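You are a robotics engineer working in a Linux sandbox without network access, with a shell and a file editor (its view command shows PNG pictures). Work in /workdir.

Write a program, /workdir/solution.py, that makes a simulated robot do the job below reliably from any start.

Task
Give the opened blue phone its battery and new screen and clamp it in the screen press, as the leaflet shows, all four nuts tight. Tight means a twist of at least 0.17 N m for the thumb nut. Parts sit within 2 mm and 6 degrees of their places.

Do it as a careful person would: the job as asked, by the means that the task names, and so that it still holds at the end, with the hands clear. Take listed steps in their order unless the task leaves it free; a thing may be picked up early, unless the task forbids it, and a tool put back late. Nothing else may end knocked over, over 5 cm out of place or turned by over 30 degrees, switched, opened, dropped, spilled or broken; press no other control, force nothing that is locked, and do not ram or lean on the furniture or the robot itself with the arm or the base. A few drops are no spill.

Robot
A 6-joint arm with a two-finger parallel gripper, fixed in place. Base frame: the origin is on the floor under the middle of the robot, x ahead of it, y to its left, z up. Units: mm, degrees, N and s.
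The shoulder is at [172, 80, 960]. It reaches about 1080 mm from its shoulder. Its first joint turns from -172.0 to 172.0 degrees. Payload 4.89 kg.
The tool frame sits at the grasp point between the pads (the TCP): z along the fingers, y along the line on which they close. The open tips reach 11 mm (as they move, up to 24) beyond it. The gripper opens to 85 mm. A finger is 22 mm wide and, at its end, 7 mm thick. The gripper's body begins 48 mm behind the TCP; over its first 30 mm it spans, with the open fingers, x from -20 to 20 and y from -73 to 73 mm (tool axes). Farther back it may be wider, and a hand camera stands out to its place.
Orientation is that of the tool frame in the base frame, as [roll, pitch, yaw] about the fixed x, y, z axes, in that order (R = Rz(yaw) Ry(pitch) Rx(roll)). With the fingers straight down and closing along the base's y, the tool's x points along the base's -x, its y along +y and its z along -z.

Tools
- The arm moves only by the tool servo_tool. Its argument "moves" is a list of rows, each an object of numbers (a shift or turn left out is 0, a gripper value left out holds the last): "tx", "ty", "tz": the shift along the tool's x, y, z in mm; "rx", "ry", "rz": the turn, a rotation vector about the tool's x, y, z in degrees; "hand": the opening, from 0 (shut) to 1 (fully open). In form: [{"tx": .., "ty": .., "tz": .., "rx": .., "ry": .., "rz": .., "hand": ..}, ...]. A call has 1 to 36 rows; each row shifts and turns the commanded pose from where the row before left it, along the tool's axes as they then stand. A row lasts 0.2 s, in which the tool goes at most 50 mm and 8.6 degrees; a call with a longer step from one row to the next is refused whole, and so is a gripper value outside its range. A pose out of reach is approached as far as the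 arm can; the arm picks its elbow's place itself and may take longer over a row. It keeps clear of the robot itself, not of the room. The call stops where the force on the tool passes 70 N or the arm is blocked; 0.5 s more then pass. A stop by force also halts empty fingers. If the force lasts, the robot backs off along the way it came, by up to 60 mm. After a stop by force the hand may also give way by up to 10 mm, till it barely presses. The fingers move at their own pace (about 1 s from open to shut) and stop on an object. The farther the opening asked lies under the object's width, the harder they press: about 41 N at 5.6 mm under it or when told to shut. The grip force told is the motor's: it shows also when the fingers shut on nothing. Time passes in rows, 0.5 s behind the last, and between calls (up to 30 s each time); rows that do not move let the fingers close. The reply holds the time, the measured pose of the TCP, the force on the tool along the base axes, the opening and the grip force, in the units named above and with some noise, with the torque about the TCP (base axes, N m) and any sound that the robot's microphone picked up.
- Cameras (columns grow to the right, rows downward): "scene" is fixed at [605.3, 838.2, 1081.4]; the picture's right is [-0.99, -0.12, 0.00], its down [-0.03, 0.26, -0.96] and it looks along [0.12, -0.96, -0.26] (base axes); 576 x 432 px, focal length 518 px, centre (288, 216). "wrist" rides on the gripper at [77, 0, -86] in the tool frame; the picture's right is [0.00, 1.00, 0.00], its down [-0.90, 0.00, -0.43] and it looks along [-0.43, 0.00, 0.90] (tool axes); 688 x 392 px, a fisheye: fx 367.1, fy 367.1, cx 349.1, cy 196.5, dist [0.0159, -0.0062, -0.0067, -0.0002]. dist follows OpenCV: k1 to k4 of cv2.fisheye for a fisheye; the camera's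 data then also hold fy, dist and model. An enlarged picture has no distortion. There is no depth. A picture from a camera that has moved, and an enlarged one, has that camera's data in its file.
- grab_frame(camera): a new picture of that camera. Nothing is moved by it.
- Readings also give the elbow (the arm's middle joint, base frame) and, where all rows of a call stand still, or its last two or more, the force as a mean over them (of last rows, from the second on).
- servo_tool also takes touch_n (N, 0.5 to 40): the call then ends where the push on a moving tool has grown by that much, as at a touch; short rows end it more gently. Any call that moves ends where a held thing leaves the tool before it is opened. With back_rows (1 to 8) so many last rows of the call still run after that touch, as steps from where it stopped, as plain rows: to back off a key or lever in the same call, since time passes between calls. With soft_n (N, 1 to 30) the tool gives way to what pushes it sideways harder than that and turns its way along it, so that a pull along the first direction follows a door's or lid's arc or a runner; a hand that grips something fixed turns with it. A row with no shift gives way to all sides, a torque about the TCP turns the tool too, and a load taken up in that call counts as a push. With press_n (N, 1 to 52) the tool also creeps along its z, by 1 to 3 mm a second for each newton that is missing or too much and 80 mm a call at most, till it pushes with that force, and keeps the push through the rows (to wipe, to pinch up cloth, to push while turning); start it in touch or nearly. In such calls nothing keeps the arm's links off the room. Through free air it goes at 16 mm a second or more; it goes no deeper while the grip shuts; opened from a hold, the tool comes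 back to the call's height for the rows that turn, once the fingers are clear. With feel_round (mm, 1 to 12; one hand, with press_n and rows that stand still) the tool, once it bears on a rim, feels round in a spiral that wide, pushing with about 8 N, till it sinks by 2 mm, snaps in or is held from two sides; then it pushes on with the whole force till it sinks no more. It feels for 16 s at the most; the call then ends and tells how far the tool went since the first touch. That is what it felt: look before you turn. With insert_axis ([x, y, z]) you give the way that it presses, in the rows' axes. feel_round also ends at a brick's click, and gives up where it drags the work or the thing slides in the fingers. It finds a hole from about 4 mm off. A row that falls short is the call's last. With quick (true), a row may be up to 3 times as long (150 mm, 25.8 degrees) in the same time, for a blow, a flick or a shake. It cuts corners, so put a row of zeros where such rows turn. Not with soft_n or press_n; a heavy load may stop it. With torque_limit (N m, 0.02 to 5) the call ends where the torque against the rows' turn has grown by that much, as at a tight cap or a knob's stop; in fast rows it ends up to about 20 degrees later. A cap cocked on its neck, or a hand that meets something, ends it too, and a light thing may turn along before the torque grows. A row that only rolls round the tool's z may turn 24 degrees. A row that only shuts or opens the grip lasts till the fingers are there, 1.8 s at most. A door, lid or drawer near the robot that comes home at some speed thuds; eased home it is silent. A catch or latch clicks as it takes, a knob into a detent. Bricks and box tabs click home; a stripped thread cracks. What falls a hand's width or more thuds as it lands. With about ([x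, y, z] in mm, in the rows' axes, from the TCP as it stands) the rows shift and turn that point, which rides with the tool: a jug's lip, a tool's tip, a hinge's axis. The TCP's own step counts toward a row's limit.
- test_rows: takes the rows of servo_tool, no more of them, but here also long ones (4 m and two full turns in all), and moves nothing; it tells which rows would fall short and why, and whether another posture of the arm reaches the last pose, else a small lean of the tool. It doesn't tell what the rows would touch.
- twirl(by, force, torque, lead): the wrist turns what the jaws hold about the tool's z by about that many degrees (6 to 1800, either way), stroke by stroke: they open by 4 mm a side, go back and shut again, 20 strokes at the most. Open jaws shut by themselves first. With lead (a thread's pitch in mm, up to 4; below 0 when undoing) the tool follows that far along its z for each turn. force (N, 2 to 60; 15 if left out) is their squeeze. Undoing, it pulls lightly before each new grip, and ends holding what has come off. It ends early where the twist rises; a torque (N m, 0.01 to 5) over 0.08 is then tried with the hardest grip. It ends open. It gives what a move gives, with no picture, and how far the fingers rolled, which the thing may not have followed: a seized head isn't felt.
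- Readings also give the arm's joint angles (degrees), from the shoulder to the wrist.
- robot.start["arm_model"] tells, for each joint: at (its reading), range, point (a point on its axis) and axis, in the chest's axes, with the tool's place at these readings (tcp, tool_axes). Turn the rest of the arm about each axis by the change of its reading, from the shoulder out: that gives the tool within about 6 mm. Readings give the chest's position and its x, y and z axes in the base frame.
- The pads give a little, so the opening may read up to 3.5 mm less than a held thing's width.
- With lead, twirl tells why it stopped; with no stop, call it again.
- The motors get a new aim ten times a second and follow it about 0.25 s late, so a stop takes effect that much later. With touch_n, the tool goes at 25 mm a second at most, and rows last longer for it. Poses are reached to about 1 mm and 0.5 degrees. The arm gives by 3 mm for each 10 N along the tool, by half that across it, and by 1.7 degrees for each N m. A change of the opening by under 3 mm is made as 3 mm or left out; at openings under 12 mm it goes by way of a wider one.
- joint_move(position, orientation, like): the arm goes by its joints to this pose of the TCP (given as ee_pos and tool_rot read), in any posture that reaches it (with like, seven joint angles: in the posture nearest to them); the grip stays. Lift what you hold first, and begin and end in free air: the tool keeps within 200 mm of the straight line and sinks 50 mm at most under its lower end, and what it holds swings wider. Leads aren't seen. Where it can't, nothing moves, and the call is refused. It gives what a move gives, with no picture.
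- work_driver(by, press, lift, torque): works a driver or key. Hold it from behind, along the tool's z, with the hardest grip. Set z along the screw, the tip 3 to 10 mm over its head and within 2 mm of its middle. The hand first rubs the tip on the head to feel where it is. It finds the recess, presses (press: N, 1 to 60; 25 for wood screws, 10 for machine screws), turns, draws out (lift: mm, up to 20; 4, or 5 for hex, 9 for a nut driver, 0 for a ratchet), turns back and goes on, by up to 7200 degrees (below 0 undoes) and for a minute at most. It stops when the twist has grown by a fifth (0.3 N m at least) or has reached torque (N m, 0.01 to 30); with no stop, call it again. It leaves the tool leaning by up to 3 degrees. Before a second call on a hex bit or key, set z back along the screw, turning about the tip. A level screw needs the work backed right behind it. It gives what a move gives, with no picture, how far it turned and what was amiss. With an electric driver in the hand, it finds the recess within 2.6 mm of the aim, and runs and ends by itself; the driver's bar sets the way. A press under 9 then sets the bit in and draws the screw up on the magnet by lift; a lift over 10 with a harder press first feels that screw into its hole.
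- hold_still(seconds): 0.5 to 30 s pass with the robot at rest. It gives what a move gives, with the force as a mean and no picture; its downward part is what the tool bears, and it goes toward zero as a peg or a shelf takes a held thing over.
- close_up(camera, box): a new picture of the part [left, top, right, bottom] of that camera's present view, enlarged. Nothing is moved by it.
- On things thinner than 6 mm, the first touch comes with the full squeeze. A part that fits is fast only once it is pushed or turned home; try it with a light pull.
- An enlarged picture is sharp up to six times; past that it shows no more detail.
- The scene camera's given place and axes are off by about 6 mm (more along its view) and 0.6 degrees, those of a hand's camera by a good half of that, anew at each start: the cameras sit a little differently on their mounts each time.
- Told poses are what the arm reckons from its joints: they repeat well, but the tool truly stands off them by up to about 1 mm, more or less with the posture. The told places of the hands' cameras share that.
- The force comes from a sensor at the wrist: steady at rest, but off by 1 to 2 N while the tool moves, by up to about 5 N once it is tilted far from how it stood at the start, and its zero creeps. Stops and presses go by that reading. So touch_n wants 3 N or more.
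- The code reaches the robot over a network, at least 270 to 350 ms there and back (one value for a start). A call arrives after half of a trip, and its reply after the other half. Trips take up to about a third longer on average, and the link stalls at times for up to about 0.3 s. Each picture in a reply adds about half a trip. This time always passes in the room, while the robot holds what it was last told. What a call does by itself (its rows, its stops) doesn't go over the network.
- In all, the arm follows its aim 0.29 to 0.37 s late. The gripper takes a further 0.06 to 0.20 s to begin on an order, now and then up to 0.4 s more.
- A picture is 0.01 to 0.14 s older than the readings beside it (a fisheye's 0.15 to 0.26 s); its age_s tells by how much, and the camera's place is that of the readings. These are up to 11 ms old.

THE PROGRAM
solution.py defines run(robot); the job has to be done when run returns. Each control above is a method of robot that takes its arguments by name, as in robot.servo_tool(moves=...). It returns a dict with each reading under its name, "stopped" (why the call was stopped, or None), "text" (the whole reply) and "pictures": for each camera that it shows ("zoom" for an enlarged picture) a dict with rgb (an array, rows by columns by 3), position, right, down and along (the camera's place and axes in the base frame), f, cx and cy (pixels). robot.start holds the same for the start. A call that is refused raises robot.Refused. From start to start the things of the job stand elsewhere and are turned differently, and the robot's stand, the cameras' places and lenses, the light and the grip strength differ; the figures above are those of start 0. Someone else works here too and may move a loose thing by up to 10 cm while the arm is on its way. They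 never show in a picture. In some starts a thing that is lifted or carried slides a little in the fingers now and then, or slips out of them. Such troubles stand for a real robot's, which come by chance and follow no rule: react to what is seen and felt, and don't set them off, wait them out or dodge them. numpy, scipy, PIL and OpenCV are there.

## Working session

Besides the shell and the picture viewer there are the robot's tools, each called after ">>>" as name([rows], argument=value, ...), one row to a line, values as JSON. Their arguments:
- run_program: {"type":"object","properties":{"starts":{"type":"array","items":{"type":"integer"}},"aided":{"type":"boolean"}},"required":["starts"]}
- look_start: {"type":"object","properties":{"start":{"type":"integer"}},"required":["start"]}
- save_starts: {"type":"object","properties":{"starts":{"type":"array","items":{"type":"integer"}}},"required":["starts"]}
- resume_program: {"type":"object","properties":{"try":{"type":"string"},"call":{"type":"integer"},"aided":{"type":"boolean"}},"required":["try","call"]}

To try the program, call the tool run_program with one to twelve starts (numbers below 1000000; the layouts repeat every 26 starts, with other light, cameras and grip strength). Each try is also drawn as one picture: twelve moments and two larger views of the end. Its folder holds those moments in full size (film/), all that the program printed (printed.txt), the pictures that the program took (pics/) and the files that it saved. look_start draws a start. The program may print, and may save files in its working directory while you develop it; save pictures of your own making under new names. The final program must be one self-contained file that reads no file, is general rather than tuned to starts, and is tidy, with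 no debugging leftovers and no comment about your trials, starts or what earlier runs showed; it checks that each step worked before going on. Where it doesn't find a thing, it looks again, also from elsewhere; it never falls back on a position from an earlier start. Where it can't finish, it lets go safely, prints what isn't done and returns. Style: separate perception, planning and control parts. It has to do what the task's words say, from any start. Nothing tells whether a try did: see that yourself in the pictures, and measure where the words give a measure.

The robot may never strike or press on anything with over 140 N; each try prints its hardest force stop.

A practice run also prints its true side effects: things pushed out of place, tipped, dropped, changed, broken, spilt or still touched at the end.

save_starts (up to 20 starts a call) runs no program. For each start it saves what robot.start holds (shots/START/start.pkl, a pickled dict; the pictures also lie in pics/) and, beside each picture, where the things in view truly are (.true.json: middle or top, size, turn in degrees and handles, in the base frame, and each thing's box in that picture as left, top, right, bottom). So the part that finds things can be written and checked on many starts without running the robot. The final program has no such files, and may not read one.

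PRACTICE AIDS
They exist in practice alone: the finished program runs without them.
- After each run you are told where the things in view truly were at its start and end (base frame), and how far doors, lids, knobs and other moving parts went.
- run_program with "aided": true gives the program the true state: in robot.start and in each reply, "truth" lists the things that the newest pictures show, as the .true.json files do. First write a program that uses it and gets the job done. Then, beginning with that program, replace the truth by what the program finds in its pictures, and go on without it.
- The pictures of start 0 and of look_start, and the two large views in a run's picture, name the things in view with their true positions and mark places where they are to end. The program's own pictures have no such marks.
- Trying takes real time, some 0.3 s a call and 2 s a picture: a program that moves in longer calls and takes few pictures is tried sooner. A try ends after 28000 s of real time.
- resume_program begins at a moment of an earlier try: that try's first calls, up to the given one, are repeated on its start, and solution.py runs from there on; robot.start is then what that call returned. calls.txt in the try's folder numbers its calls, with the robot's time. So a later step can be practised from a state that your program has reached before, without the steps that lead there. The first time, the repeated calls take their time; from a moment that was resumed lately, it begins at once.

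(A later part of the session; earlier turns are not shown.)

```bash
cd /workdir && cat src/1_geometry.py src/2_catalogue.py
```

```text
"""Give the opened phone its battery and screen and clamp it in the screen press.

Sections: geometry, catalogue (the shapes of the parts and of the hand), perception,
planning, control, and the job itself.  Units are mm, degrees and N.
"""
import itertools
import math
from collections import Counter
from contextlib import suppress
from dataclasses import dataclass, replace
from functools import cached_property

import cv2
import numpy as np
from scipy.ndimage import maximum_filter
from scipy.spatial.transform import Rotation

# ======================================================================================
# Geometry
# ======================================================================================

UP = np.array([0.0, 0.0, 1.0])
FINGERS_DOWN = np.diag([-1.0, 1.0, -1.0])


def turn(rotvec):
    return Rotation.from_rotvec(np.radians(rotvec)).as_matrix()


def turn_of(matrix):
    return np.degrees(Rotation.from_matrix(matrix).as_rotvec())


def wrap(angle, period=360.0):
    return (angle + period / 2) % period - period / 2


def heading(angle):
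    return np.array([math.cos(math.radians(angle)), math.sin(math.radians(angle)), 0.0])


def length(vector):
    return float(np.linalg.norm(vector))


class Pose:
    """A rigid motion: `a @ b` chains two, and calling one maps points."""

    def __init__(self, p=(0, 0, 0), R=None):
        self.p = np.array(p, float)
        self.R = np.eye(3) if R is None else np.array(R, float)

    @staticmethod
    def flat(x, y, z, yaw=0.0):
        return Pose((x, y, z), turn([0, 0, yaw]))

    def __matmul__(self, other):
        return Pose(self.p + self.R @ other.p, self.R @ other.R)

    def __call__(self, points):
        return np.asarray(points, float) @ self.R.T + self.p

    def inv(self):
        return Pose(-self.R.T @ self.p, self.R.T)

    def moved(self, shift):
        return Pose(self.p + shift, self.R)

    def raised(self, rise):
        return self.moved(UP * rise)

    def nudged(self, step):
        """The pose after a shift step[:3] and a turn step[3:] in its own axes."""
        return self @ Pose(step[:3], turn(step[3:6]))

    @property
    def yaw(self):
        return math.degrees(math.atan2(self.R[1, 0], self.R[0, 0]))

    @property
    def tilt(self):
        return math.degrees(math.acos(np.clip(self.R[2, 2], -1, 1)))

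    @property
    def level(self):
        return self.tilt < 0.1


def hand_pose(p, spin, lean=(0, 0, 0)):
    """Fingers down, spun about the vertical, then leaned about the tool's own axes."""
    return Pose(p, turn([0, 0, spin]) @ FINGERS_DOWN @ turn(lean))


def lean_for(down):
    """The hand's lean at which this direction of the tool frame points straight down."""
    axis = np.cross(down, UP)
    return axis * math.degrees(math.atan2(length(axis), down[2])) / max(length(axis), 1e-12)


def spin_and_lean(pose):
    """The inverse of hand_pose."""
    lean = lean_for(pose.R.T @ -UP)
    return Pose(R=pose.R @ turn(-lean) @ FINGERS_DOWN).yaw, lean


class Boxes:
    """A set of oriented boxes that stands for solid things."""

    def __init__(self, centres, axes, halves):
        self.centres, self.axes, self.halves = centres, axes, halves

    @staticmethod
    def of(*spans):
        """Each span is (x from, x to, y from, y to, z from, z to)."""
        s = np.array(spans, float).reshape(-1, 3, 2)
        return Boxes(s.mean(2), np.tile(np.eye(3), (len(s), 1, 1)), np.ptp(s, axis=2) / 2)

    def __add__(self, other):
        return Boxes(np.r_[self.centres, other.centres], np.r_[self.axes, other.axes],
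                     np.r_[self.halves, other.halves])

    def at(self, pose):
        return Boxes(pose(self.centres), pose.R @ self.axes, self.halves)

    def grown(self, margin):
        return Boxes(self.centres, self.axes, self.halves + margin)

    def corners(self):
        signs = np.array(list(itertools.product((-1, 1), repeat=3)))
        offsets = np.einsum("nij,nkj->nki", self.axes, self.halves[:, None] * signs)
        return (self.centres[:, None] + offsets).reshape(-1, 3)

    @property
    def bottom(self):
        return self.corners()[:, 2].min()

    def gap(self, other, enough=20.0):
        """The least clearance between the two sets (separating axes); negative if they overlap."""
        apart = other.centres[None] - self.centres[:, None]
        radii = [np.linalg.norm(boxes.halves, axis=1) for boxes in (self, other)]
        i, j = np.nonzero(np.linalg.norm(apart, axis=2) < radii[0][:, None] + radii[1] + enough)
        if not len(i):
            return enough
        a, b = self.axes[i].transpose(0, 2, 1), other.axes[j].transpose(0, 2, 1)
        axes = np.concatenate([a, b, np.cross(a[:, :, None], b[:, None]).reshape(-1, 9, 3)], 1)
        size = np.linalg.norm(axes, axis=2)
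        gaps = (np.abs(axes @ apart[i, j][..., None]) - np.abs(axes @ self.axes[i]) @ self.halves[i][..., None]
                - np.abs(axes @ other.axes[j]) @ other.halves[j][..., None])[..., 0]
        return min(enough, float(np.where(size > 1e-3, gaps / (size + 1e-12), -np.inf).max(1).min()))

    def hide(self, points, eye):
        """Which of the points have a box between them and the eye."""
        rays = eye - points
        start = np.einsum("pnj,nji->pni", points[:, None] - self.centres, self.axes)
        slope = np.einsum("pj,nji->pni", rays, self.axes) + 1e-12
        near, far = (-self.halves - start) / slope, (self.halves - start) / slope
        enter = np.maximum(np.minimum(near, far).max(2), 1.0 / np.linalg.norm(rays, axis=1)[:, None])
        return (enter < np.minimum(np.maximum(near, far).min(2), 1.0)).any(1)


NOTHING = Boxes.of()


# ======================================================================================
# Catalogue.  A part's frame lies in its top face; y runs along it, away from the port end.
# ======================================================================================

# An edge is a row of samples: x, y, z, direction (3), half length, role.
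CREST, MARK = 0, 1


def line(a, b, z, role=MARK):
    a, b = np.array([*a, z], float), np.array([*b, z], float)
    return segment(a, b, role)


def segment(a, b, role=MARK):
    a, b = np.array(a, float), np.array(b, float)
    n = max(2, int(length(b - a) / 2))
    points = a + (b - a) * (np.arange(n)[:, None] + 0.5) / n
    return np.c_[points, np.tile([*(b - a) / length(b - a), length(b - a) / n / 2, role], (n, 1))]


def rect(x0, x1, y0, y1, z, corner=1.0):
    """The four sides, anticlockwise, without their rounded corners."""
    k = corner
    return np.vstack([line((x0 + k, y0), (x1 - k, y0), z), line((x1, y0 + k), (x1, y1 - k), z),
                      line((x1 - k, y1), (x0 + k, y1), z), line((x0, y1 - k), (x0, y0 + k), z)])


def ring(radius, z, centre=(0, 0), n=16):
    t = np.arange(n) * 2 * np.pi / n
    return np.c_[centre[0] + radius * np.cos(t), centre[1] + radius * np.sin(t), np.full(n, z),
                 -np.sin(t), np.cos(t), np.tile([0, radius / 12, MARK], (n, 1))]


def rounded(half_x, half_y, z, radius):
    """The outline of a slab, anticlockwise."""
    sides = rect(-half_x, half_x, -half_y, half_y, z, radius + 0.5)
    arcs = ring(radius, z, n=16)[np.arange(16) % 4 > 0]
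    arcs[:, :2] += np.sign(arcs[:, :2]) * [half_x - radius, half_y - radius]
    return np.vstack([sides, arcs]) if radius > 2 else sides


def walled(outline, depth):
    """The crest and the foot of the wall under an anticlockwise outline."""
    crest, foot = outline.copy(), outline.copy()
    crest[:, 7] = CREST
    foot[:, 2] = -depth
    return np.vstack([crest, foot])


def uprights(corners, top, depth):
    return np.vstack([segment((*corner, top - 1), (*corner, 1 - depth)) for corner in corners])


def area(x0, x1, y0, y1, nx=3, ny=4):
    return np.array([(x, y, 0.0) for x in np.linspace(x0, x1, nx) for y in np.linspace(y0, y1, ny)])


# A colour is a range each of log(red / green), log(blue / green) and log brightness against the mat's.
RED = (0.5, 2), (-0.4, 0.1), (-2, 1)
GREEN = (-0.7, -0.22), (-0.6, -0.2), (-2, 1)
BLUE = (-0.7, -0.2), (0.2, 0.6), (-2, 1)
YELLOW = (0.02, 0.4), (-1.4, -0.45), (-2, 1)
ORANGE = (0.15, 0.6), (-1, -0.2), (-2, 1)
DARK = (-0.08, 0.08), (-0.08, 0.08), (-2, -0.45)
GREY = (-0.08, 0.08), (-0.07, 0.1), (-2, 2)
LIGHT = (-0.08, 0.08), (-0.05, 0.1), (-0.3, 2)
MAT_TINT = 0.04, -0.15


@dataclass(eq=False)
class Kind:
    name: str
    solid: Boxes
    edges: np.ndarray
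    patches: list            # pairs of a colour and points that have it
    height: float
    width: float = 0.0       # between the fingers
    bite: float = 0.0        # how far the fingertips go below the top face
    period: float = 360.0    # it looks the same after this turn; 0 for a round thing
    clarity: float = 0.9     # the share of its edges that a good picture shows
    perch: float = 0.0       # how high above the mat it is laid out
    soft: bool = False       # it gives in the fingers
    details: tuple = ()      # further edges, which tell how it lies after a fall

    @property
    def thin(self):
        return self.height < 5

    @property
    def reversible(self):
        """Whether it is the same either way up."""
        return self.period == 180

    @cached_property
    def centre(self):
        """The middle between the crest and the foot of its walls."""
        return UP * self.edges[:, 2].min() / 2

    @cached_property
    def halves(self):
        return np.array([self.width / 2, self.edges[:, 1].max(), self.height / 2])

    @cached_property
    def all_round(self):
        return replace(self, edges=np.vstack([self.edges, *self.details]))

    def turned(self, pose, rotvec):
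        """The pose after a turn about the part's middle, in its own axes."""
        return pose @ Pose(self.centre, turn(rotvec)) @ Pose(-self.centre)

    def squeezed(self, opening):
        """Its shape between fingers at this opening."""
        scale = np.r_[min(1.0, (opening - 0.4) / self.width), np.ones(7)]
        return replace(self, edges=self.edges * scale) if self.soft else self


def slab(name, half_x, half_y, height, bevel, corner, patches, marks=(), **rest):
    outline = walled(rounded(half_x, half_y, -bevel, corner), height - bevel)
    return Kind(name, Boxes.of((-half_x, half_x, -half_y, half_y, -height, 0)),
                np.vstack([outline, *marks]), patches, height, 2 * half_x, **rest)


STUDS = [(45, 32), (-45, -32), (-45, 32), (45, -32)]
PINS = [(x, y) for x in (-18, 18) for y in (-69.6, 69.6)]
STUD_TOP, PIN_TOP = 53.0, 12.0

BASE = slab("press base", 62, 92, 14, 0.5, 6,
            [(DARK, area(-55, 55, -80, 80, 2, 6)), (YELLOW, area(-30, 30, -85, -85, 6, 1))],
            [rect(-35.1, 35.1, -90, -80, 0), *(ring(2.1, STUD_TOP, c) for c in STUDS),
             *(ring(2.0, PIN_TOP, c) for c in PINS)])
BASE.solid += Boxes.of(*((x - 2.6, x + 2.6, y - 2.6, y + 2.6, 0, top - 0.5)
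                         for posts, top in ((STUDS, STUD_TOP), (PINS, PIN_TOP)) for x, y in posts))

STOP = Kind("end stop",
            Boxes.of((-8, 5.5, -35, 35, -30, 0), (-8, 8, -35, 35, -30, -2.6),
                     (8, 17.1, -35, -30, -30, 0), (8, 17.1, 30, 35, -30, 0)),
            np.vstack([walled(np.vstack([line((-8, 34), (-8, -34), 0), line((-7, -35), (16, -35), 0),
                                         line((16, 35), (-7, 35), 0), line((8, -28), (8, 28), -2.6),
                                         line((17.1, -34.5), (17.1, -31.5), 0),
                                         line((17.1, 31.5), (17.1, 34.5), 0)]), 30),
                       ring(3.6, 0, (0, 18)), ring(3.6, 0, (0, -18))]),
            [(RED, area(-3, 3, -30, 30, 2, 4))], height=30, width=16, bite=16,
            details=(line((5.5, -34), (5.5, 34), 0), ring(3.6, -30, (0, 18)), ring(3.6, -30, (0, -18)),
                     uprights(itertools.product((-8, 17.1), (-35, 35)), 0, 30),
                     uprights([(17.1, -30), (17.1, 30)], -2.6, 30),
                     *(line((9, side * y), (16.5, side * y), z)
                       for side in (-1, 1) for y, z in ((32.5, 0), (30, -2.6), (30, -30)))))
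THICK_PAD = slab("thick pad", 29, 61, 8, 0.5, 5, [(DARK, area(-22, 22, -54, 54))], bite=6, period=180, soft=True)
TOP_PAD = slab("top pad", 29, 61, 8, 0.5, 5, [(GREEN, area(-22, 22, -54, 54))], bite=6, period=180, soft=True)
PLATE = slab("press plate", 29, 61, 8, 0.7, 6, [(LIGHT, area(-22, 22, -54, 54))], bite=6, period=180)
PHONE = slab("opened phone", 29, 61, 8, 0.3, 4, [(BLUE, area(-10, 10, -34, 14)), (GREEN, area(7, 18, 33, 38, 2, 2))],
             [rect(-24, 24, 27, 55, -1.45), rect(-20.3, 0, 29.7, 45.3, -1.45),
              rect(-22, 22, -56.7, -47.6, -1.45), ring(4.3, -1.45, (15, 48))], bite=6, clarity=0.82)
PHONE.solid = Boxes.of((-29, 29, -61, 61, -8, -1.5))
BATTERY = slab("flat battery", 18, 33, 4, 0.2, 1.5,
               [(LIGHT, area(-12, 12, -27, 16)), (ORANGE, area(-11, 11, 27.5, 27.5, 4, 1))],
               [rect(-17, 17, 23, 32, 0)], bite=2.8, perch=12, clarity=0.85)
SCREEN = slab("new screen", 27, 59, 2.5, 0.2, 3,
              [(LIGHT, area(-18, 18, -52, 52, 2, 2)), (GREY, area(-16, 16, -34, 36))],
              [rect(-23.6, 23.6, -42.8, 45, 0), rect(-6.1, 6.1, 50.6, 52.4, 0, 0.5)[[0, 1, 2, 3, 4]]],
              bite=2.0, perch=12)
BAR = slab("clamp bar", 8, 56, 10, 0.5, 1.5, [(YELLOW, area(-2, 2, -34, 34, 2, 5))],
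           [ring(3.8, 0, (0, 45)), ring(3.8, 0, (0, -45))], bite=8, period=180,
           details=(ring(3.8, -10, (0, 45)), ring(3.8, -10, (0, -45)),
                    uprights(itertools.product((-8, 8), (-56, 56)), 0, 10)))
NUT = Kind("thumb nut",
           sum((Boxes.of((-11.1, 11.1, -4.6, 4.6, -10.3, 0)).at(Pose.flat(0, 0, 0, a)) for a in (0, 45, 90, 135)),
               Boxes.of((-4.6, 4.6, -4.6, 4.6, -14, -9))),
           np.vstack([walled(ring(12, -0.3, n=36), 10.3), ring(4, 0)]), [(YELLOW, ring(8, 0, n=8)[:, :3])],
           height=14, width=24, bite=10, period=0, clarity=0.87, details=(ring(6.5, -14, n=24), ring(4, -14)))

# The board on whose pedestals the screen and the battery are laid out; its frame is on the mat under the screen.
BOARD = Boxes.of((-116, 40, -73, 73, 0, 4.6), (-17, 17, -45, 45, 0, 12), (-97, -75, -23, 23, 0, 12))


@dataclass
class Step:
    """One entry of the leaflet: a part and its seat in the frame of the base, or of the phone."""
    kind: Kind
    seat: Pose
    lead_in: float          # how far above the seat it first meets what guides it
    ledge: float = None     # for a seat in the phone: the height of the face on which the fingertips would land


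LEAFLET = [
    Step(STOP, Pose.flat(0, -69.6, 30, 90), PIN_TOP),
    Step(STOP, Pose.flat(0, 69.6, 30, -90), PIN_TOP),
    Step(THICK_PAD, Pose.flat(0, 0, 8), 30),
    Step(PHONE, Pose.flat(0, 0, 16), 22),
    Step(BATTERY, Pose.flat(0, -10, -2), 4.5, ledge=-1.5),
    Step(SCREEN, Pose.flat(0, 0, 1), 15.5, ledge=0.0),
    Step(TOP_PAD, Pose.flat(0, 0, 25), 13),
    Step(PLATE, Pose.flat(0, 0, 33), 5),
    Step(BAR, Pose.flat(0, 32, 43, 90), 20),
    Step(BAR, Pose.flat(0, -32, 43, 90), 20),
    *(Step(NUT, Pose.flat(x, y, 57), 10) for x, y in STUDS),
]
THREAD_PITCH = 1.0
THREAD_START = 6.2      # how far above its seat a nut meets the thread
FREE_RUN = 5.85         # how far it runs down before the nuts begin to clamp
TIGHT = 0.17            # N m
TWIST_MARGIN = 0.06     # N m; covers the sensor's error, and what a nut loses as the others are drawn down

FULL_OPENING = 85.0
CAMERA_BODY = Boxes.of((60, 101, -15, 15, -122, -84))


def tip_reach(opening):
    """How far the fingertips stand beyond the TCP."""
    return float(np.interp(opening, (0, 16.3, 24.3, 36.5, 46.4, 58.5, 70.3, 85),
                           (23.7, 24.2, 23.7, 23.0, 21.4, 19.1, 16.2, 11.0)))


def hand_solid(opening):
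    """The gripper without its camera, in the tool frame."""
    tip, y = tip_reach(opening), opening / 2
    finger = [(-11, 11, y, y + 7.5, tip - 38, tip), (-8, 8, y + 7.5, y + 12, tip - 38, tip - 6.5),
              (-8, 8, y + 12, y + 14.5, tip - 38, tip - 10),
              (-19, 19, y - 1, y + 34, tip - 55, tip - 37), (-19, 19, y / 2, max(y + 34, 48), tip - 70, tip - 55),
              (-19, 19, y / 2, max(y + 31, 64), -92, tip - 70)]
    mirrored = [(x0, x1, -y1, -y0, z0, z1) for x0, x1, y0, y1, z0, z1 in finger]
    return Boxes.of(*finger, *mirrored, (-16, 16, -22, 22, -106, -50), (-56, 40, -42, 42, -200, -88))


def finger_edges(opening):
    """The edges of the pads' inner faces, in the tool frame."""
    tip = tip_reach(opening)
    return np.vstack([segment((x0, y, tip - z0), (x1, y, tip - z1))
                      for y in (-opening / 2, opening / 2)
                      for x0, z0, x1, z1 in ((-7, 0, 7, 0), (11, 5, 11, 24), (-11, 5, -11, 24))])
```

```bash
cd /workdir && cat src/5a_planning.py src/6_control.py
```

```text
# ======================================================================================
# Planning
# ======================================================================================

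APPROACH = 28.0     # how far the hand comes in along its fingers to a part that lies awkwardly


@dataclass(eq=False)
class Thing:
    kind: Kind
    pose: Pose
    fitted: bool = False    # it has been put into the press
    score: float = 1.0      # how sure its sighting was
    steady: bool = False    # it stands as it was laid out or set down

    @property
    def middle(self):
        return self.pose(self.kind.centre)

    @property
    def solid(self):
        return self.kind.solid.at(self.pose)


class Scene:
    """What is known of the bench."""

    def __init__(self, base):
        self.base = Thing(BASE, base, True)
        self.mat = base.p[2] - BASE.height
        self.things = [self.base]
        self.outline = None     # round the part of the mat on which things were laid out
        self.board = NOTHING
        self.taken = NOTHING    # room on the mat that is not free, though no part is known to stand there
        self.tried = []         # hand poses at which an awkward part was reached for

    def lay_out(self, loose):
        """Note where things stand at first."""
        self.things += loose
        self.outline = cv2.convexHull(np.float32(self.solids().corners()[:, :2]))
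        for screen, battery in itertools.product(self.loose(SCREEN), self.loose(BATTERY)):
            along = screen.pose.p - battery.pose.p
            self.board = BOARD.at(Pose.flat(*screen.pose.p[:2], self.mat, math.degrees(math.atan2(*along[1::-1]))))

    def restock(self, loose):
        """Replace what was known of the loose things."""
        for thing in loose:
            thing.steady = any(old.steady and length(old.pose.p - thing.pose.p) < 4 for old in self.loose(thing.kind))
        self.things = self.fitted + loose

    def inside(self, point):
        """How far a point lies inside the work area; negative outside."""
        return cv2.pointPolygonTest(self.outline, (float(point[0]), float(point[1])), True)

    def airspace(self, reach):
        """The outline round the work area and the robot."""
        return cv2.convexHull(np.vstack([self.outline, np.float32([[reach.origin[:2]]])]))

    @property
    def fitted(self):
        return [thing for thing in self.things if thing.fitted]

    def wanted(self):
        """How many parts of each kind have yet to go in."""
        return Counter(step.kind for step in LEAFLET) - Counter(thing.kind for thing in self.fitted)

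    def on_press(self, thing):
        return bool((np.abs(self.base.pose.inv()(thing.pose.p)[:2]) < [62, 92]).all())

    def solids(self, *but):
        return sum((thing.solid for thing in self.things if thing not in but), self.board)

    @property
    def fixed(self):
        return sum((thing.solid for thing in self.fitted), self.board)

    def loose(self, kind):
        return [thing for thing in self.things if thing.kind is kind and not thing.fitted]

    def move_base(self, pose):
        """The base has been seen anew; what sits on it goes along."""
        shift = pose @ self.base.pose.inv()
        for thing in self.things:
            if thing.fitted:
                thing.pose = pose if thing is self.base else shift @ thing.pose

    def host(self, step):
        return next(t for t in self.things if t.fitted and t.kind is (BASE if step.ledge is None else PHONE))

    def seat(self, step):
        return self.host(step).pose @ step.seat

    def nearest_seat(self, step, pose):
        """The seat, turned the way that is most like the pose."""
        return min(alike(step.kind, self.seat(step)), key=lambda seat: abs(wrap(seat.yaw - pose.yaw)))

    def sits(self, step, pose):
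        """Whether a part at this pose is in its seat, as far as the camera can tell."""
        off = self.nearest_seat(step, pose).inv() @ pose
        highest_corner = abs(off.p[2]) + np.abs(off.R[2, :2]) @ step.kind.halves[:2]
        return length(off.p[:2]) < 1.8 and highest_corner < 2.4 and off.tilt < 6 and (abs(off.yaw) < 3 or not step.kind.period)

    def top(self, *but):
        return self.solids(*but).corners()[:, 2].max()

    @property
    def floor(self):
        return Boxes.of((-3000, 3000, -3000, 3000, self.mat - 200, self.mat - 4))


class Reach:
    """The arm's kinematics in closed form: which poses it can take."""

    ROLL_LIMIT = 172.5

    def __init__(self, start):
        model = start["arm_model"]
        points, axes = np.array(model["point"]) + start["chest position"], np.array(model["axis"])
        tcp = np.array(model["tcp"]) + start["chest position"]
        self.origin = points[0]
        self.span = sum(length(np.cross(points[b] - points[a], axes[1])) for a, b in ((1, 3), (3, 4)))
        self.hand = float((tcp - points[5]) @ axes[6])
        centre = tcp - self.hand * axes[6]
        self.side = float((centre - self.origin) @ axes[1])
        self.wrist = float((points[5] - centre) @ axes[5])

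    def joints(self, pose):
        """The first joint's angle, and the middles of the two wrist housings, the hand's first."""
        centre = pose.p - self.hand * pose.R[:, 2]
        radius, azimuth = self.polar(centre)
        swing = azimuth - math.degrees(math.asin(min(1, self.side / radius)))
        wrist_axis = np.cross(heading(swing + 90), pose.R[:, 2])
        return swing, centre, centre + self.wrist * wrist_axis / length(wrist_axis)

    def solve(self, pose):
        """The first joint's angle, the arm's length to spare, and the last joint's angle."""
        swing, centre, forearm = self.joints(pose)
        spare = self.span - length(np.cross(forearm - self.origin, heading(swing + 90)))
        x, y, _ = (forearm - centre) / self.wrist @ pose.R
        return swing, spare, math.degrees(math.atan2(-y, x))

    def allows(self, pose, spare=4.0):
        _, left, roll = self.solve(pose)
        return left >= spare and abs(roll) <= self.ROLL_LIMIT

    def polar(self, point):
        x, y = point[:2] - self.origin[:2]
        return math.hypot(x, y), math.degrees(math.atan2(y, x))

    def point(self, radius, azimuth, z):
        return self.origin * [1, 1, 0] + radius * heading(azimuth) + z * UP

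    def within(self, pose, spare=3.0):
        """The pose, drawn towards the robot as far as it has to be."""
        inward = -heading(self.polar(pose.p)[1])
        for _ in range(5):
            pose = pose.moved(inward * max(0.0, spare - self.solve(pose)[1]))
        return pose

    def unwound(self, pose):
        """Spin and lean, the spin counted so that the last joint does not pass its stop."""
        swing, _, roll = self.solve(pose)
        spin, lean = spin_and_lean(pose)
        return swing - roll + wrap(spin - swing + roll), lean

    def path(self, start, goal, stride, swing=8.0):
        """Evenly spaced poses after start, up to goal."""
        (spin0, lean0), (spin1, lean1) = self.unwound(start), self.unwound(goal)
        turning = abs(spin1 - spin0) + length(lean1 - lean0)
        n = max(1, math.ceil(max(length(goal.p - start.p) / stride, turning / swing)))
        return [self.within(hand_pose(start.p + (goal.p - start.p) * t, spin0 + (spin1 - spin0) * t,
                                      lean0 + (lean1 - lean0) * t), 1.0) for t in np.arange(1, n + 1) / n]


@dataclass
class Grasp:
    tool: Pose       # in the part's frame
    width: float
    bite: float
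    cost: float
    slack: float = 8.0      # how much wider than the part the fingers come down
    aside: float = 0.0      # how far off centre they come down, along the closing line
    skew: float = 0.0       # how far off square they come down, where the last joint can turn no further
    awkward: bool = False   # the part may swing in the fingers

    def arrival(self, pose):
        """The hand's pose before it shuts on a part at this pose."""
        return pose @ Pose.flat(0, 0, 0, self.skew) @ self.tool @ Pose((0, self.aside, 0))

    @property
    def opening(self):
        return self.width + self.slack + 0.45 * abs(self.skew)


def grasps(kind, leans, offsets=(0.0,)):
    """The ways to take a part: from either end, leaning about the closing line, deep or by its top edges."""
    ways = [(spin, kind.width, kind.bite, 0.0) for spin in ((90, -90) if kind.period else range(0, 360, 15))]
    if kind is STOP:
        ways += [(spin, 70.0, kind.bite, 8.0) for spin in (0, 180)]
    elif kind.height == 8:
        ways += [(spin, kind.width, 3.0, 25.0) for spin in (90, -90)]
    for (spin, width, bite, cost), lean, offset in itertools.product(ways, leans, offsets):
        tool = hand_pose(offset * heading(spin), spin, (0, lean, 0))
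        depth = tips_of(tool, width) + bite + (0.5 if lean else 0.0)
        cost += abs(lean) + abs(offset) / 3 + 1.5 * max(0, -lean - 12)     # a backward lean lowers the camera
        yield Grasp(Pose(tool.p - tool.R[:, 2] * tip_reach(width) * [1, 1, 0] - UP * depth, tool.R), width, bite, cost)


def whole_hand(tool, opening):
    return (hand_solid(opening) + CAMERA_BODY.grown(5)).at(tool)


def backed(tool):
    return tool.moved(-APPROACH * tool.R[:, 2])


def hand_clearance(tool, opening, obstacles, slanting=False):
    """How near the hand comes to the obstacles on its way to this pose: straight down, or at last along its fingers."""
    back = backed(tool).p - tool.p
    way = (0 * UP, back / 2, back, back + 15 * UP, back + 40 * UP) if slanting else (0 * UP, 15 * UP)
    hand = whole_hand(tool, opening)
    return min(hand.at(Pose(shift)).gap(obstacles, 6.0) for shift in way)


def roomiest(grasp, pose, obstacles, slanting=False):
    """The grasp with the opening and the side step that suit the neighbours, and its clearance."""
    options = []
    for slack, aside in ((8, 0), (6, 0), (6, 1.5), (6, -1.5), (4, 0), (4, 0.8), (4, -0.8)):
        trial = replace(grasp, slack=slack, aside=aside)
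        room = hand_clearance(trial.arrival(pose), trial.opening, obstacles, slanting)
        options.append((trial, min(room, slack / 2 - abs(aside))))
        if room >= 4:
            break
    return max(options, key=lambda option: option[1])


def alike(kind, pose):
    """The poses that cannot be told from this one."""
    return [pose @ Pose.flat(0, 0, 0, yaw) for yaw in np.arange(0, 360, kind.period or 30)]


def tips_of(tool, opening):
    """The height of the lowest point of the fingertips."""
    return tool([0, 0, tip_reach(opening)])[2] - 8.0 * abs(tool.R[2, 0])


def letting_go(scene, step, tool, width):
    """The hand's pose for a seat; over a seat in the phone it has to stay higher, and the part falls the rest."""
    if step.ledge is None:
        return tool
    return tool.raised(max(0.0, scene.host(step).pose.p[2] + step.ledge + 0.5 - tips_of(tool, width)))


def can_deliver(scene, reach, thing, end, width, margin=0.0):
    """Whether the hand can come down to this pose and open there; a negative margin forgives small errors."""
    obstacles = scene.solids(thing).grown([margin, margin, min(margin, 0.0)]) + scene.floor
    return (reach.allows(end, 3.5 + margin) and reach.allows(end.raised(25), 1.5 + margin)
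            and hand_clearance(end, width + 4, obstacles) > 0)


def plan_transfer(scene, reach, thing, origin, goals, choices, step=None):
    """The best grasp among the choices, and the goal, for taking a thing to one of the goals; or None."""
    options = []
    for grasp in choices:
        roll = reach.solve(origin @ grasp.tool)[2]
        if thing.kind.period == 360:
            grasp = replace(grasp, skew=math.copysign(max(0.0, abs(roll) - reach.ROLL_LIMIT + 1), roll))
        start = grasp.arrival(origin)
        if reach.allows(start, 6.0) and reach.allows(start.raised(25)):
            grasp, room = roomiest(grasp, origin, scene.solids(thing) + scene.floor)
            cost = grasp.cost + 12 * max(0.0, 2.5 - room) ** 2 + abs(roll) / 60 + 3 * abs(grasp.skew)
            if room > -1:
                options += [(cost + extra + risk + abs(reach.solve(goal @ grasp.tool)[2]) / 60, grasp, goal, margin)
                            for goal, extra in goals for margin, risk in ((2.0, 0), (0.5, 10))]
    for _, grasp, goal, margin in sorted(options, key=lambda option: option[0]):
        end = letting_go(scene, step, goal @ grasp.tool, grasp.width) if step else goal @ grasp.tool
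        if can_deliver(scene, reach, thing, end, grasp.width, margin):
            return grasp, goal
    return None


def plan_fitting(scene, reach, thing, step, origin=None):
    """A grasp that takes the thing straight to its seat; leaning only if the seat is too far for an upright hand."""
    kind, seat = thing.kind, scene.seat(step)
    offsets = (0, -12, 12) if kind.width > 50 else (0, -5, 5, -15, 15) if kind is BATTERY else (0,)
    upright = reach.solve(hand_pose(seat.p + UP * 40, 0))[1] > 3
    choices = grasps(kind, (0,) if upright or kind is NUT else range(-16, 17, 4), offsets)
    goals = [(pose, 0.0) for pose in alike(kind, seat)]
    return plan_transfer(scene, reach, thing, origin or thing.pose, goals, choices, step)


def plan_parking(scene, reach, thing, step):
    """A grasp, leaning if need be, that takes the thing to a free place within easy reach."""
    offsets = (0, -22, 22) if thing.kind.period and thing.kind is not STOP else (0,)
    choices = grasps(thing.kind, range(-40, 41, 4), offsets)
    places = (place for place in itertools.islice(parking_places(scene, reach, thing), 150)
              if plan_fitting(scene, reach, thing, step, place[0]))
    return plan_transfer(scene, reach, thing, thing.pose, list(itertools.islice(places, 12)), choices)


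def open_spots(scene, reach, near):
    """Points of the mat within easy reach and well inside the work area."""
    _, azimuth = reach.polar(near)
    spots = (reach.point(radius, azimuth + swing, scene.mat)
             for radius, swing in itertools.product(range(600, 890, 20), np.arange(-50, 50, 1.5)))
    return [spot for spot in spots if scene.inside(spot) > 25]


def search_grid(scene, near):
    """Points from which the whole work area is searched, the nearest first."""
    (x, y), size, angle = cv2.minAreaRect(scene.outline)
    steps = (np.linspace(-side / 2, side / 2, math.ceil(side / 160) + 1) for side in size)
    points = Pose.flat(x, y, scene.mat, angle)([(*xy, 0) for xy in itertools.product(*steps)])
    return sorted((point for point in points if scene.inside(point) > -70), key=lambda point: length(point - near))


def has_room(scene, thing, pose):
    """Whether a part at this pose would be free for the fingers."""
    margin = [24, 12 if thing.kind.period and pose.level else 24, 24 * (not pose.level)]
    return thing.kind.solid.grown(margin).at(pose).gap(scene.solids(thing) + scene.taken, 1.0) > 0


def parking_places(scene, reach, thing):
    """Free poses on the mat within easy reach, among the other things, each with a cost."""
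    _, azimuth = reach.polar(thing.pose.p)
    places = [(length(spot - thing.pose.p) / 15 + abs(twist) / 8,
               Pose.flat(*spot + UP * thing.kind.height, thing.pose.yaw + reach.polar(spot)[1] - azimuth + twist))
              for spot in open_spots(scene, reach, thing.pose.p)
              for twist in ((0, -35, 35, -70, 70) if thing.kind.period else (0,))]
    return ((pose, cost) for cost, pose in sorted(places, key=lambda place: place[0]) if has_room(scene, thing, pose))


def plan_hooking(scene, reach, thing):
    """A path for the shut fingertips that swings one end of a long, far thing towards the robot; or None."""
    _, azimuth = reach.polar(thing.pose.p)
    if scene.on_press(thing) or reach.solve(hand_pose(thing.pose.p + UP * 40, 0))[1] > 20:
        return None
    half = np.abs(thing.kind.solid.corners()).max(0)
    outward = math.copysign(1, thing.pose.R[:, 0] @ heading(azimuth))
    others = scene.solids(thing)
    options = []
    for end, lean, spin in itertools.product((-1, 1), range(-16, 49, 4), (0, 170, 190)):
        R = hand_pose(UP, azimuth + spin, (0, lean, 0)).R
        for behind in range(4, 40):
            tips = thing.pose([outward * (half[0] + behind), end * 0.7 * half[1], -0.55 * thing.kind.height])
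            start = Pose(tips + UP * 8.0 * abs(R[2, 0]) - R[:, 2] * tip_reach(0), R)
            if hand_clearance(start, 0, thing.solid) > 1.5:
                break
        if reach.allows(start, 6.0) and hand_clearance(start, 0, others + scene.floor) > 1:
            pivot = thing.pose([0, -end * 0.5 * half[1], 0])
            swings = [Pose(pivot) @ Pose.flat(0, 0, 0, end * outward * a) @ Pose(-pivot) for a in range(0, 71, 5)]
            path = [Pose(swing(start.p), R) for swing in swings]
            blocked = sum(thing.solid.at(swing).gap(others) < 2 or hand_clearance(pose, 0, others) < 2
                          for swing, pose in zip(swings[::2], path[::2]))
            if all(reach.allows(pose) for pose in path):
                nearer = end * thing.pose.R[:, 1] @ heading(azimuth)
                options.append((abs(lean) + 15 * blocked + 60 * nearer, path, swings[-3] @ thing.pose))
    return min(options, key=lambda option: option[0])[1:] if options else None


# ======================================================================================
# Control
# ======================================================================================


class Trouble(Exception):
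    """A step did not go as planned."""


class Arm:
    """Moves the hand to poses in the base frame, by rows relative to its commanded pose."""

    def __init__(self, robot):
        self.robot = robot
        self.reach = Reach(robot.start)
        self.note(robot.start)
        self.aim = self.pose
        self.holding = None     # the width of what is in the fingers

    def note(self, reply):
        self.pose = Pose(reply["ee_pos"], Rotation.from_euler("xyz", reply["tool_rot"], degrees=True).as_matrix())
        self.opening, self.squeeze = reply["grip_width"], reply["gripper_force"]
        self.force, self.twist = np.array(reply["contact_force"]), reply["ft_torque"][2]
        return reply

    def send(self, rows, **options):
        try:
            return self.note(self.robot.servo_tool(moves=rows, **options))
        except self.robot.Refused as refusal:
            self.aim = self.pose
            raise Trouble(f"a move was refused: {refusal}") from refusal

    def follow(self, poses, rest=1, opening=None, **options):
        """Run through the poses; returns why the arm stopped short, or None."""
        poses = poses + poses[-1:] * rest
        for first in range(0, len(poses), 36):
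            rows = []
            for pose in poses[first:first + 36]:
                step, self.aim = self.aim.inv() @ pose, pose
                rows.append(dict(zip(("tx", "ty", "tz", "rx", "ry", "rz"), map(float, [*step.p, *turn_of(step.R)]))))
            if opening is not None:
                rows[0]["hand"] = min(1.0, opening / FULL_OPENING)
            reply = self.send(rows, **options)
            stopped = reply["stopped"] or ("out of reach" if "out of reach" in reply["text"] else None)
            if stopped:
                self.aim = self.pose
                break
        if self.holding and not self.has(self.holding):
            self.holding = None
            raise Trouble("the part slipped out of the fingers")
        if not stopped and length(self.force) < 5:
            off = self.aim.inv() @ self.pose
            self.aim = self.aim.nudged((0.3 if length(off.p) < 1.2 else 0.7) * np.r_[off.p, turn_of(off.R)])
        return stopped

    def route(self, goals, stride):
        stops = [self.aim, *goals]
        return [pose for a, b in zip(stops, stops[1:]) for pose in self.reach.path(a, b, stride)]

    def move(self, *goals, opening=None):
        """Go through free air by way of the goals."""
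        stopped = self.follow(self.route(goals, 30.0 if self.holding else 45.0), opening=opening)
        if stopped:
            raise Trouble(f"the arm stopped on its way ({stopped})")

    def travel(self, goal, height, opening=None):
        """Rise to the height, cross over, and come down to the goal."""
        goal = self.reach.within(goal)
        ends = [self.reach.within(pose.raised(max(0.0, height - pose.p[2]))) for pose in (self.aim, goal)]
        (spin0, lean0), (spin1, lean1) = (self.reach.unwound(pose) for pose in ends)
        if length(lean1 - lean0) > 8 or length(lean0) > 20 and abs(spin1 - spin0) > 90:
            ends[1:1] = [self.reach.within(hand_pose(pose.p, spin)) for pose, spin in zip(ends, (spin0, spin1))]
        if opening is not None and self.aim.p[2] < height - 5:
            self.move(ends.pop(0))
        self.move(*ends, goal, opening=opening)

    def settle(self, goal, shift, twist):
        """Come to the goal within these errors; as small steps are ignored, each try begins by backing off."""
        for _ in range(12):
            off = goal.inv() @ self.pose
            if (np.abs(off.p) <= shift).all() and abs(turn_of(off.R)[2]) <= twist or length(self.force) > 6:
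                return
            self.move(goal.raised(2.5), goal.raised(2.5), goal)

    def feel_along(self, goals, force):
        """Go gently by way of the goals; returns whether something was met."""
        return self.follow(self.route(goals, 2.5), rest=0, touch_n=force) is not None

    def roll(self, angle, end, pace=22.0, **options):
        """Turn about the tool's own axis, clockwise from above, while the TCP goes to `end`."""
        n = max(1, math.ceil(abs(angle) / pace))
        return self.follow([self.aim.moved((end - self.aim.p) * share).nudged((0, 0, 0, 0, 0, angle * share))
                            for share in np.arange(1, n + 1) / n], rest=0, **options)

    def jaws(self, opening):
        self.holding = None
        self.send([{"hand": float(np.clip(opening / FULL_OPENING, 0, 1))}])

    def grip(self, width, under=FULL_OPENING):
        """Shut on a thing of this width, asking for so much less; returns whether it is between the fingers."""
        self.jaws(width - under)
        self.holding = width if self.has(width) else None
        return self.has(width)

    def has(self, width):
        return self.squeeze > 6 and max(width - 5, 0.4 * width) < self.opening < width + 1.5


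class Eye:
    """The wrist camera."""

    def __init__(self, arm):
        self.arm = arm
        self.lens = arm.robot.start["pictures"]["wrist"]
        told = arm.pose.inv() @ Pose(self.lens["position"], self.axes(self.lens))
        self.told_turn, self.mount = told.R, told

    @staticmethod
    def axes(picture):
        return Rotation.from_matrix(np.column_stack([picture[k] for k in ("right", "down", "along")])).as_matrix()

    def view(self, picture):
        tool = Pose(self.arm.pose.p, self.axes(picture) @ self.told_turn.T)
        return View(picture, tool, self.arm.opening, self.mount)

    def look(self, points=None, margin=8):
        """A whole picture, or an enlarged one of the part of it that holds the points."""
        if points is None:
            return self.view(self.arm.robot.grab_frame(camera="wrist")["pictures"]["wrist"])
        size = np.array(self.lens["rgb"].shape[1::-1])
        uv = np.clip(View(self.lens, self.arm.pose, 0, self.mount).project(points), 0, size)
        half = np.maximum(np.ptp(uv, axis=0) / 2 + margin, 58)
        middle = (uv.min(0) + uv.max(0)) / 2
        box = np.clip([middle - half, middle + half], 0, size).astype(int)
        return self.view(self.arm.robot.close_up(camera="wrist", box=box.ravel().tolist())["pictures"]["zoom"])
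```

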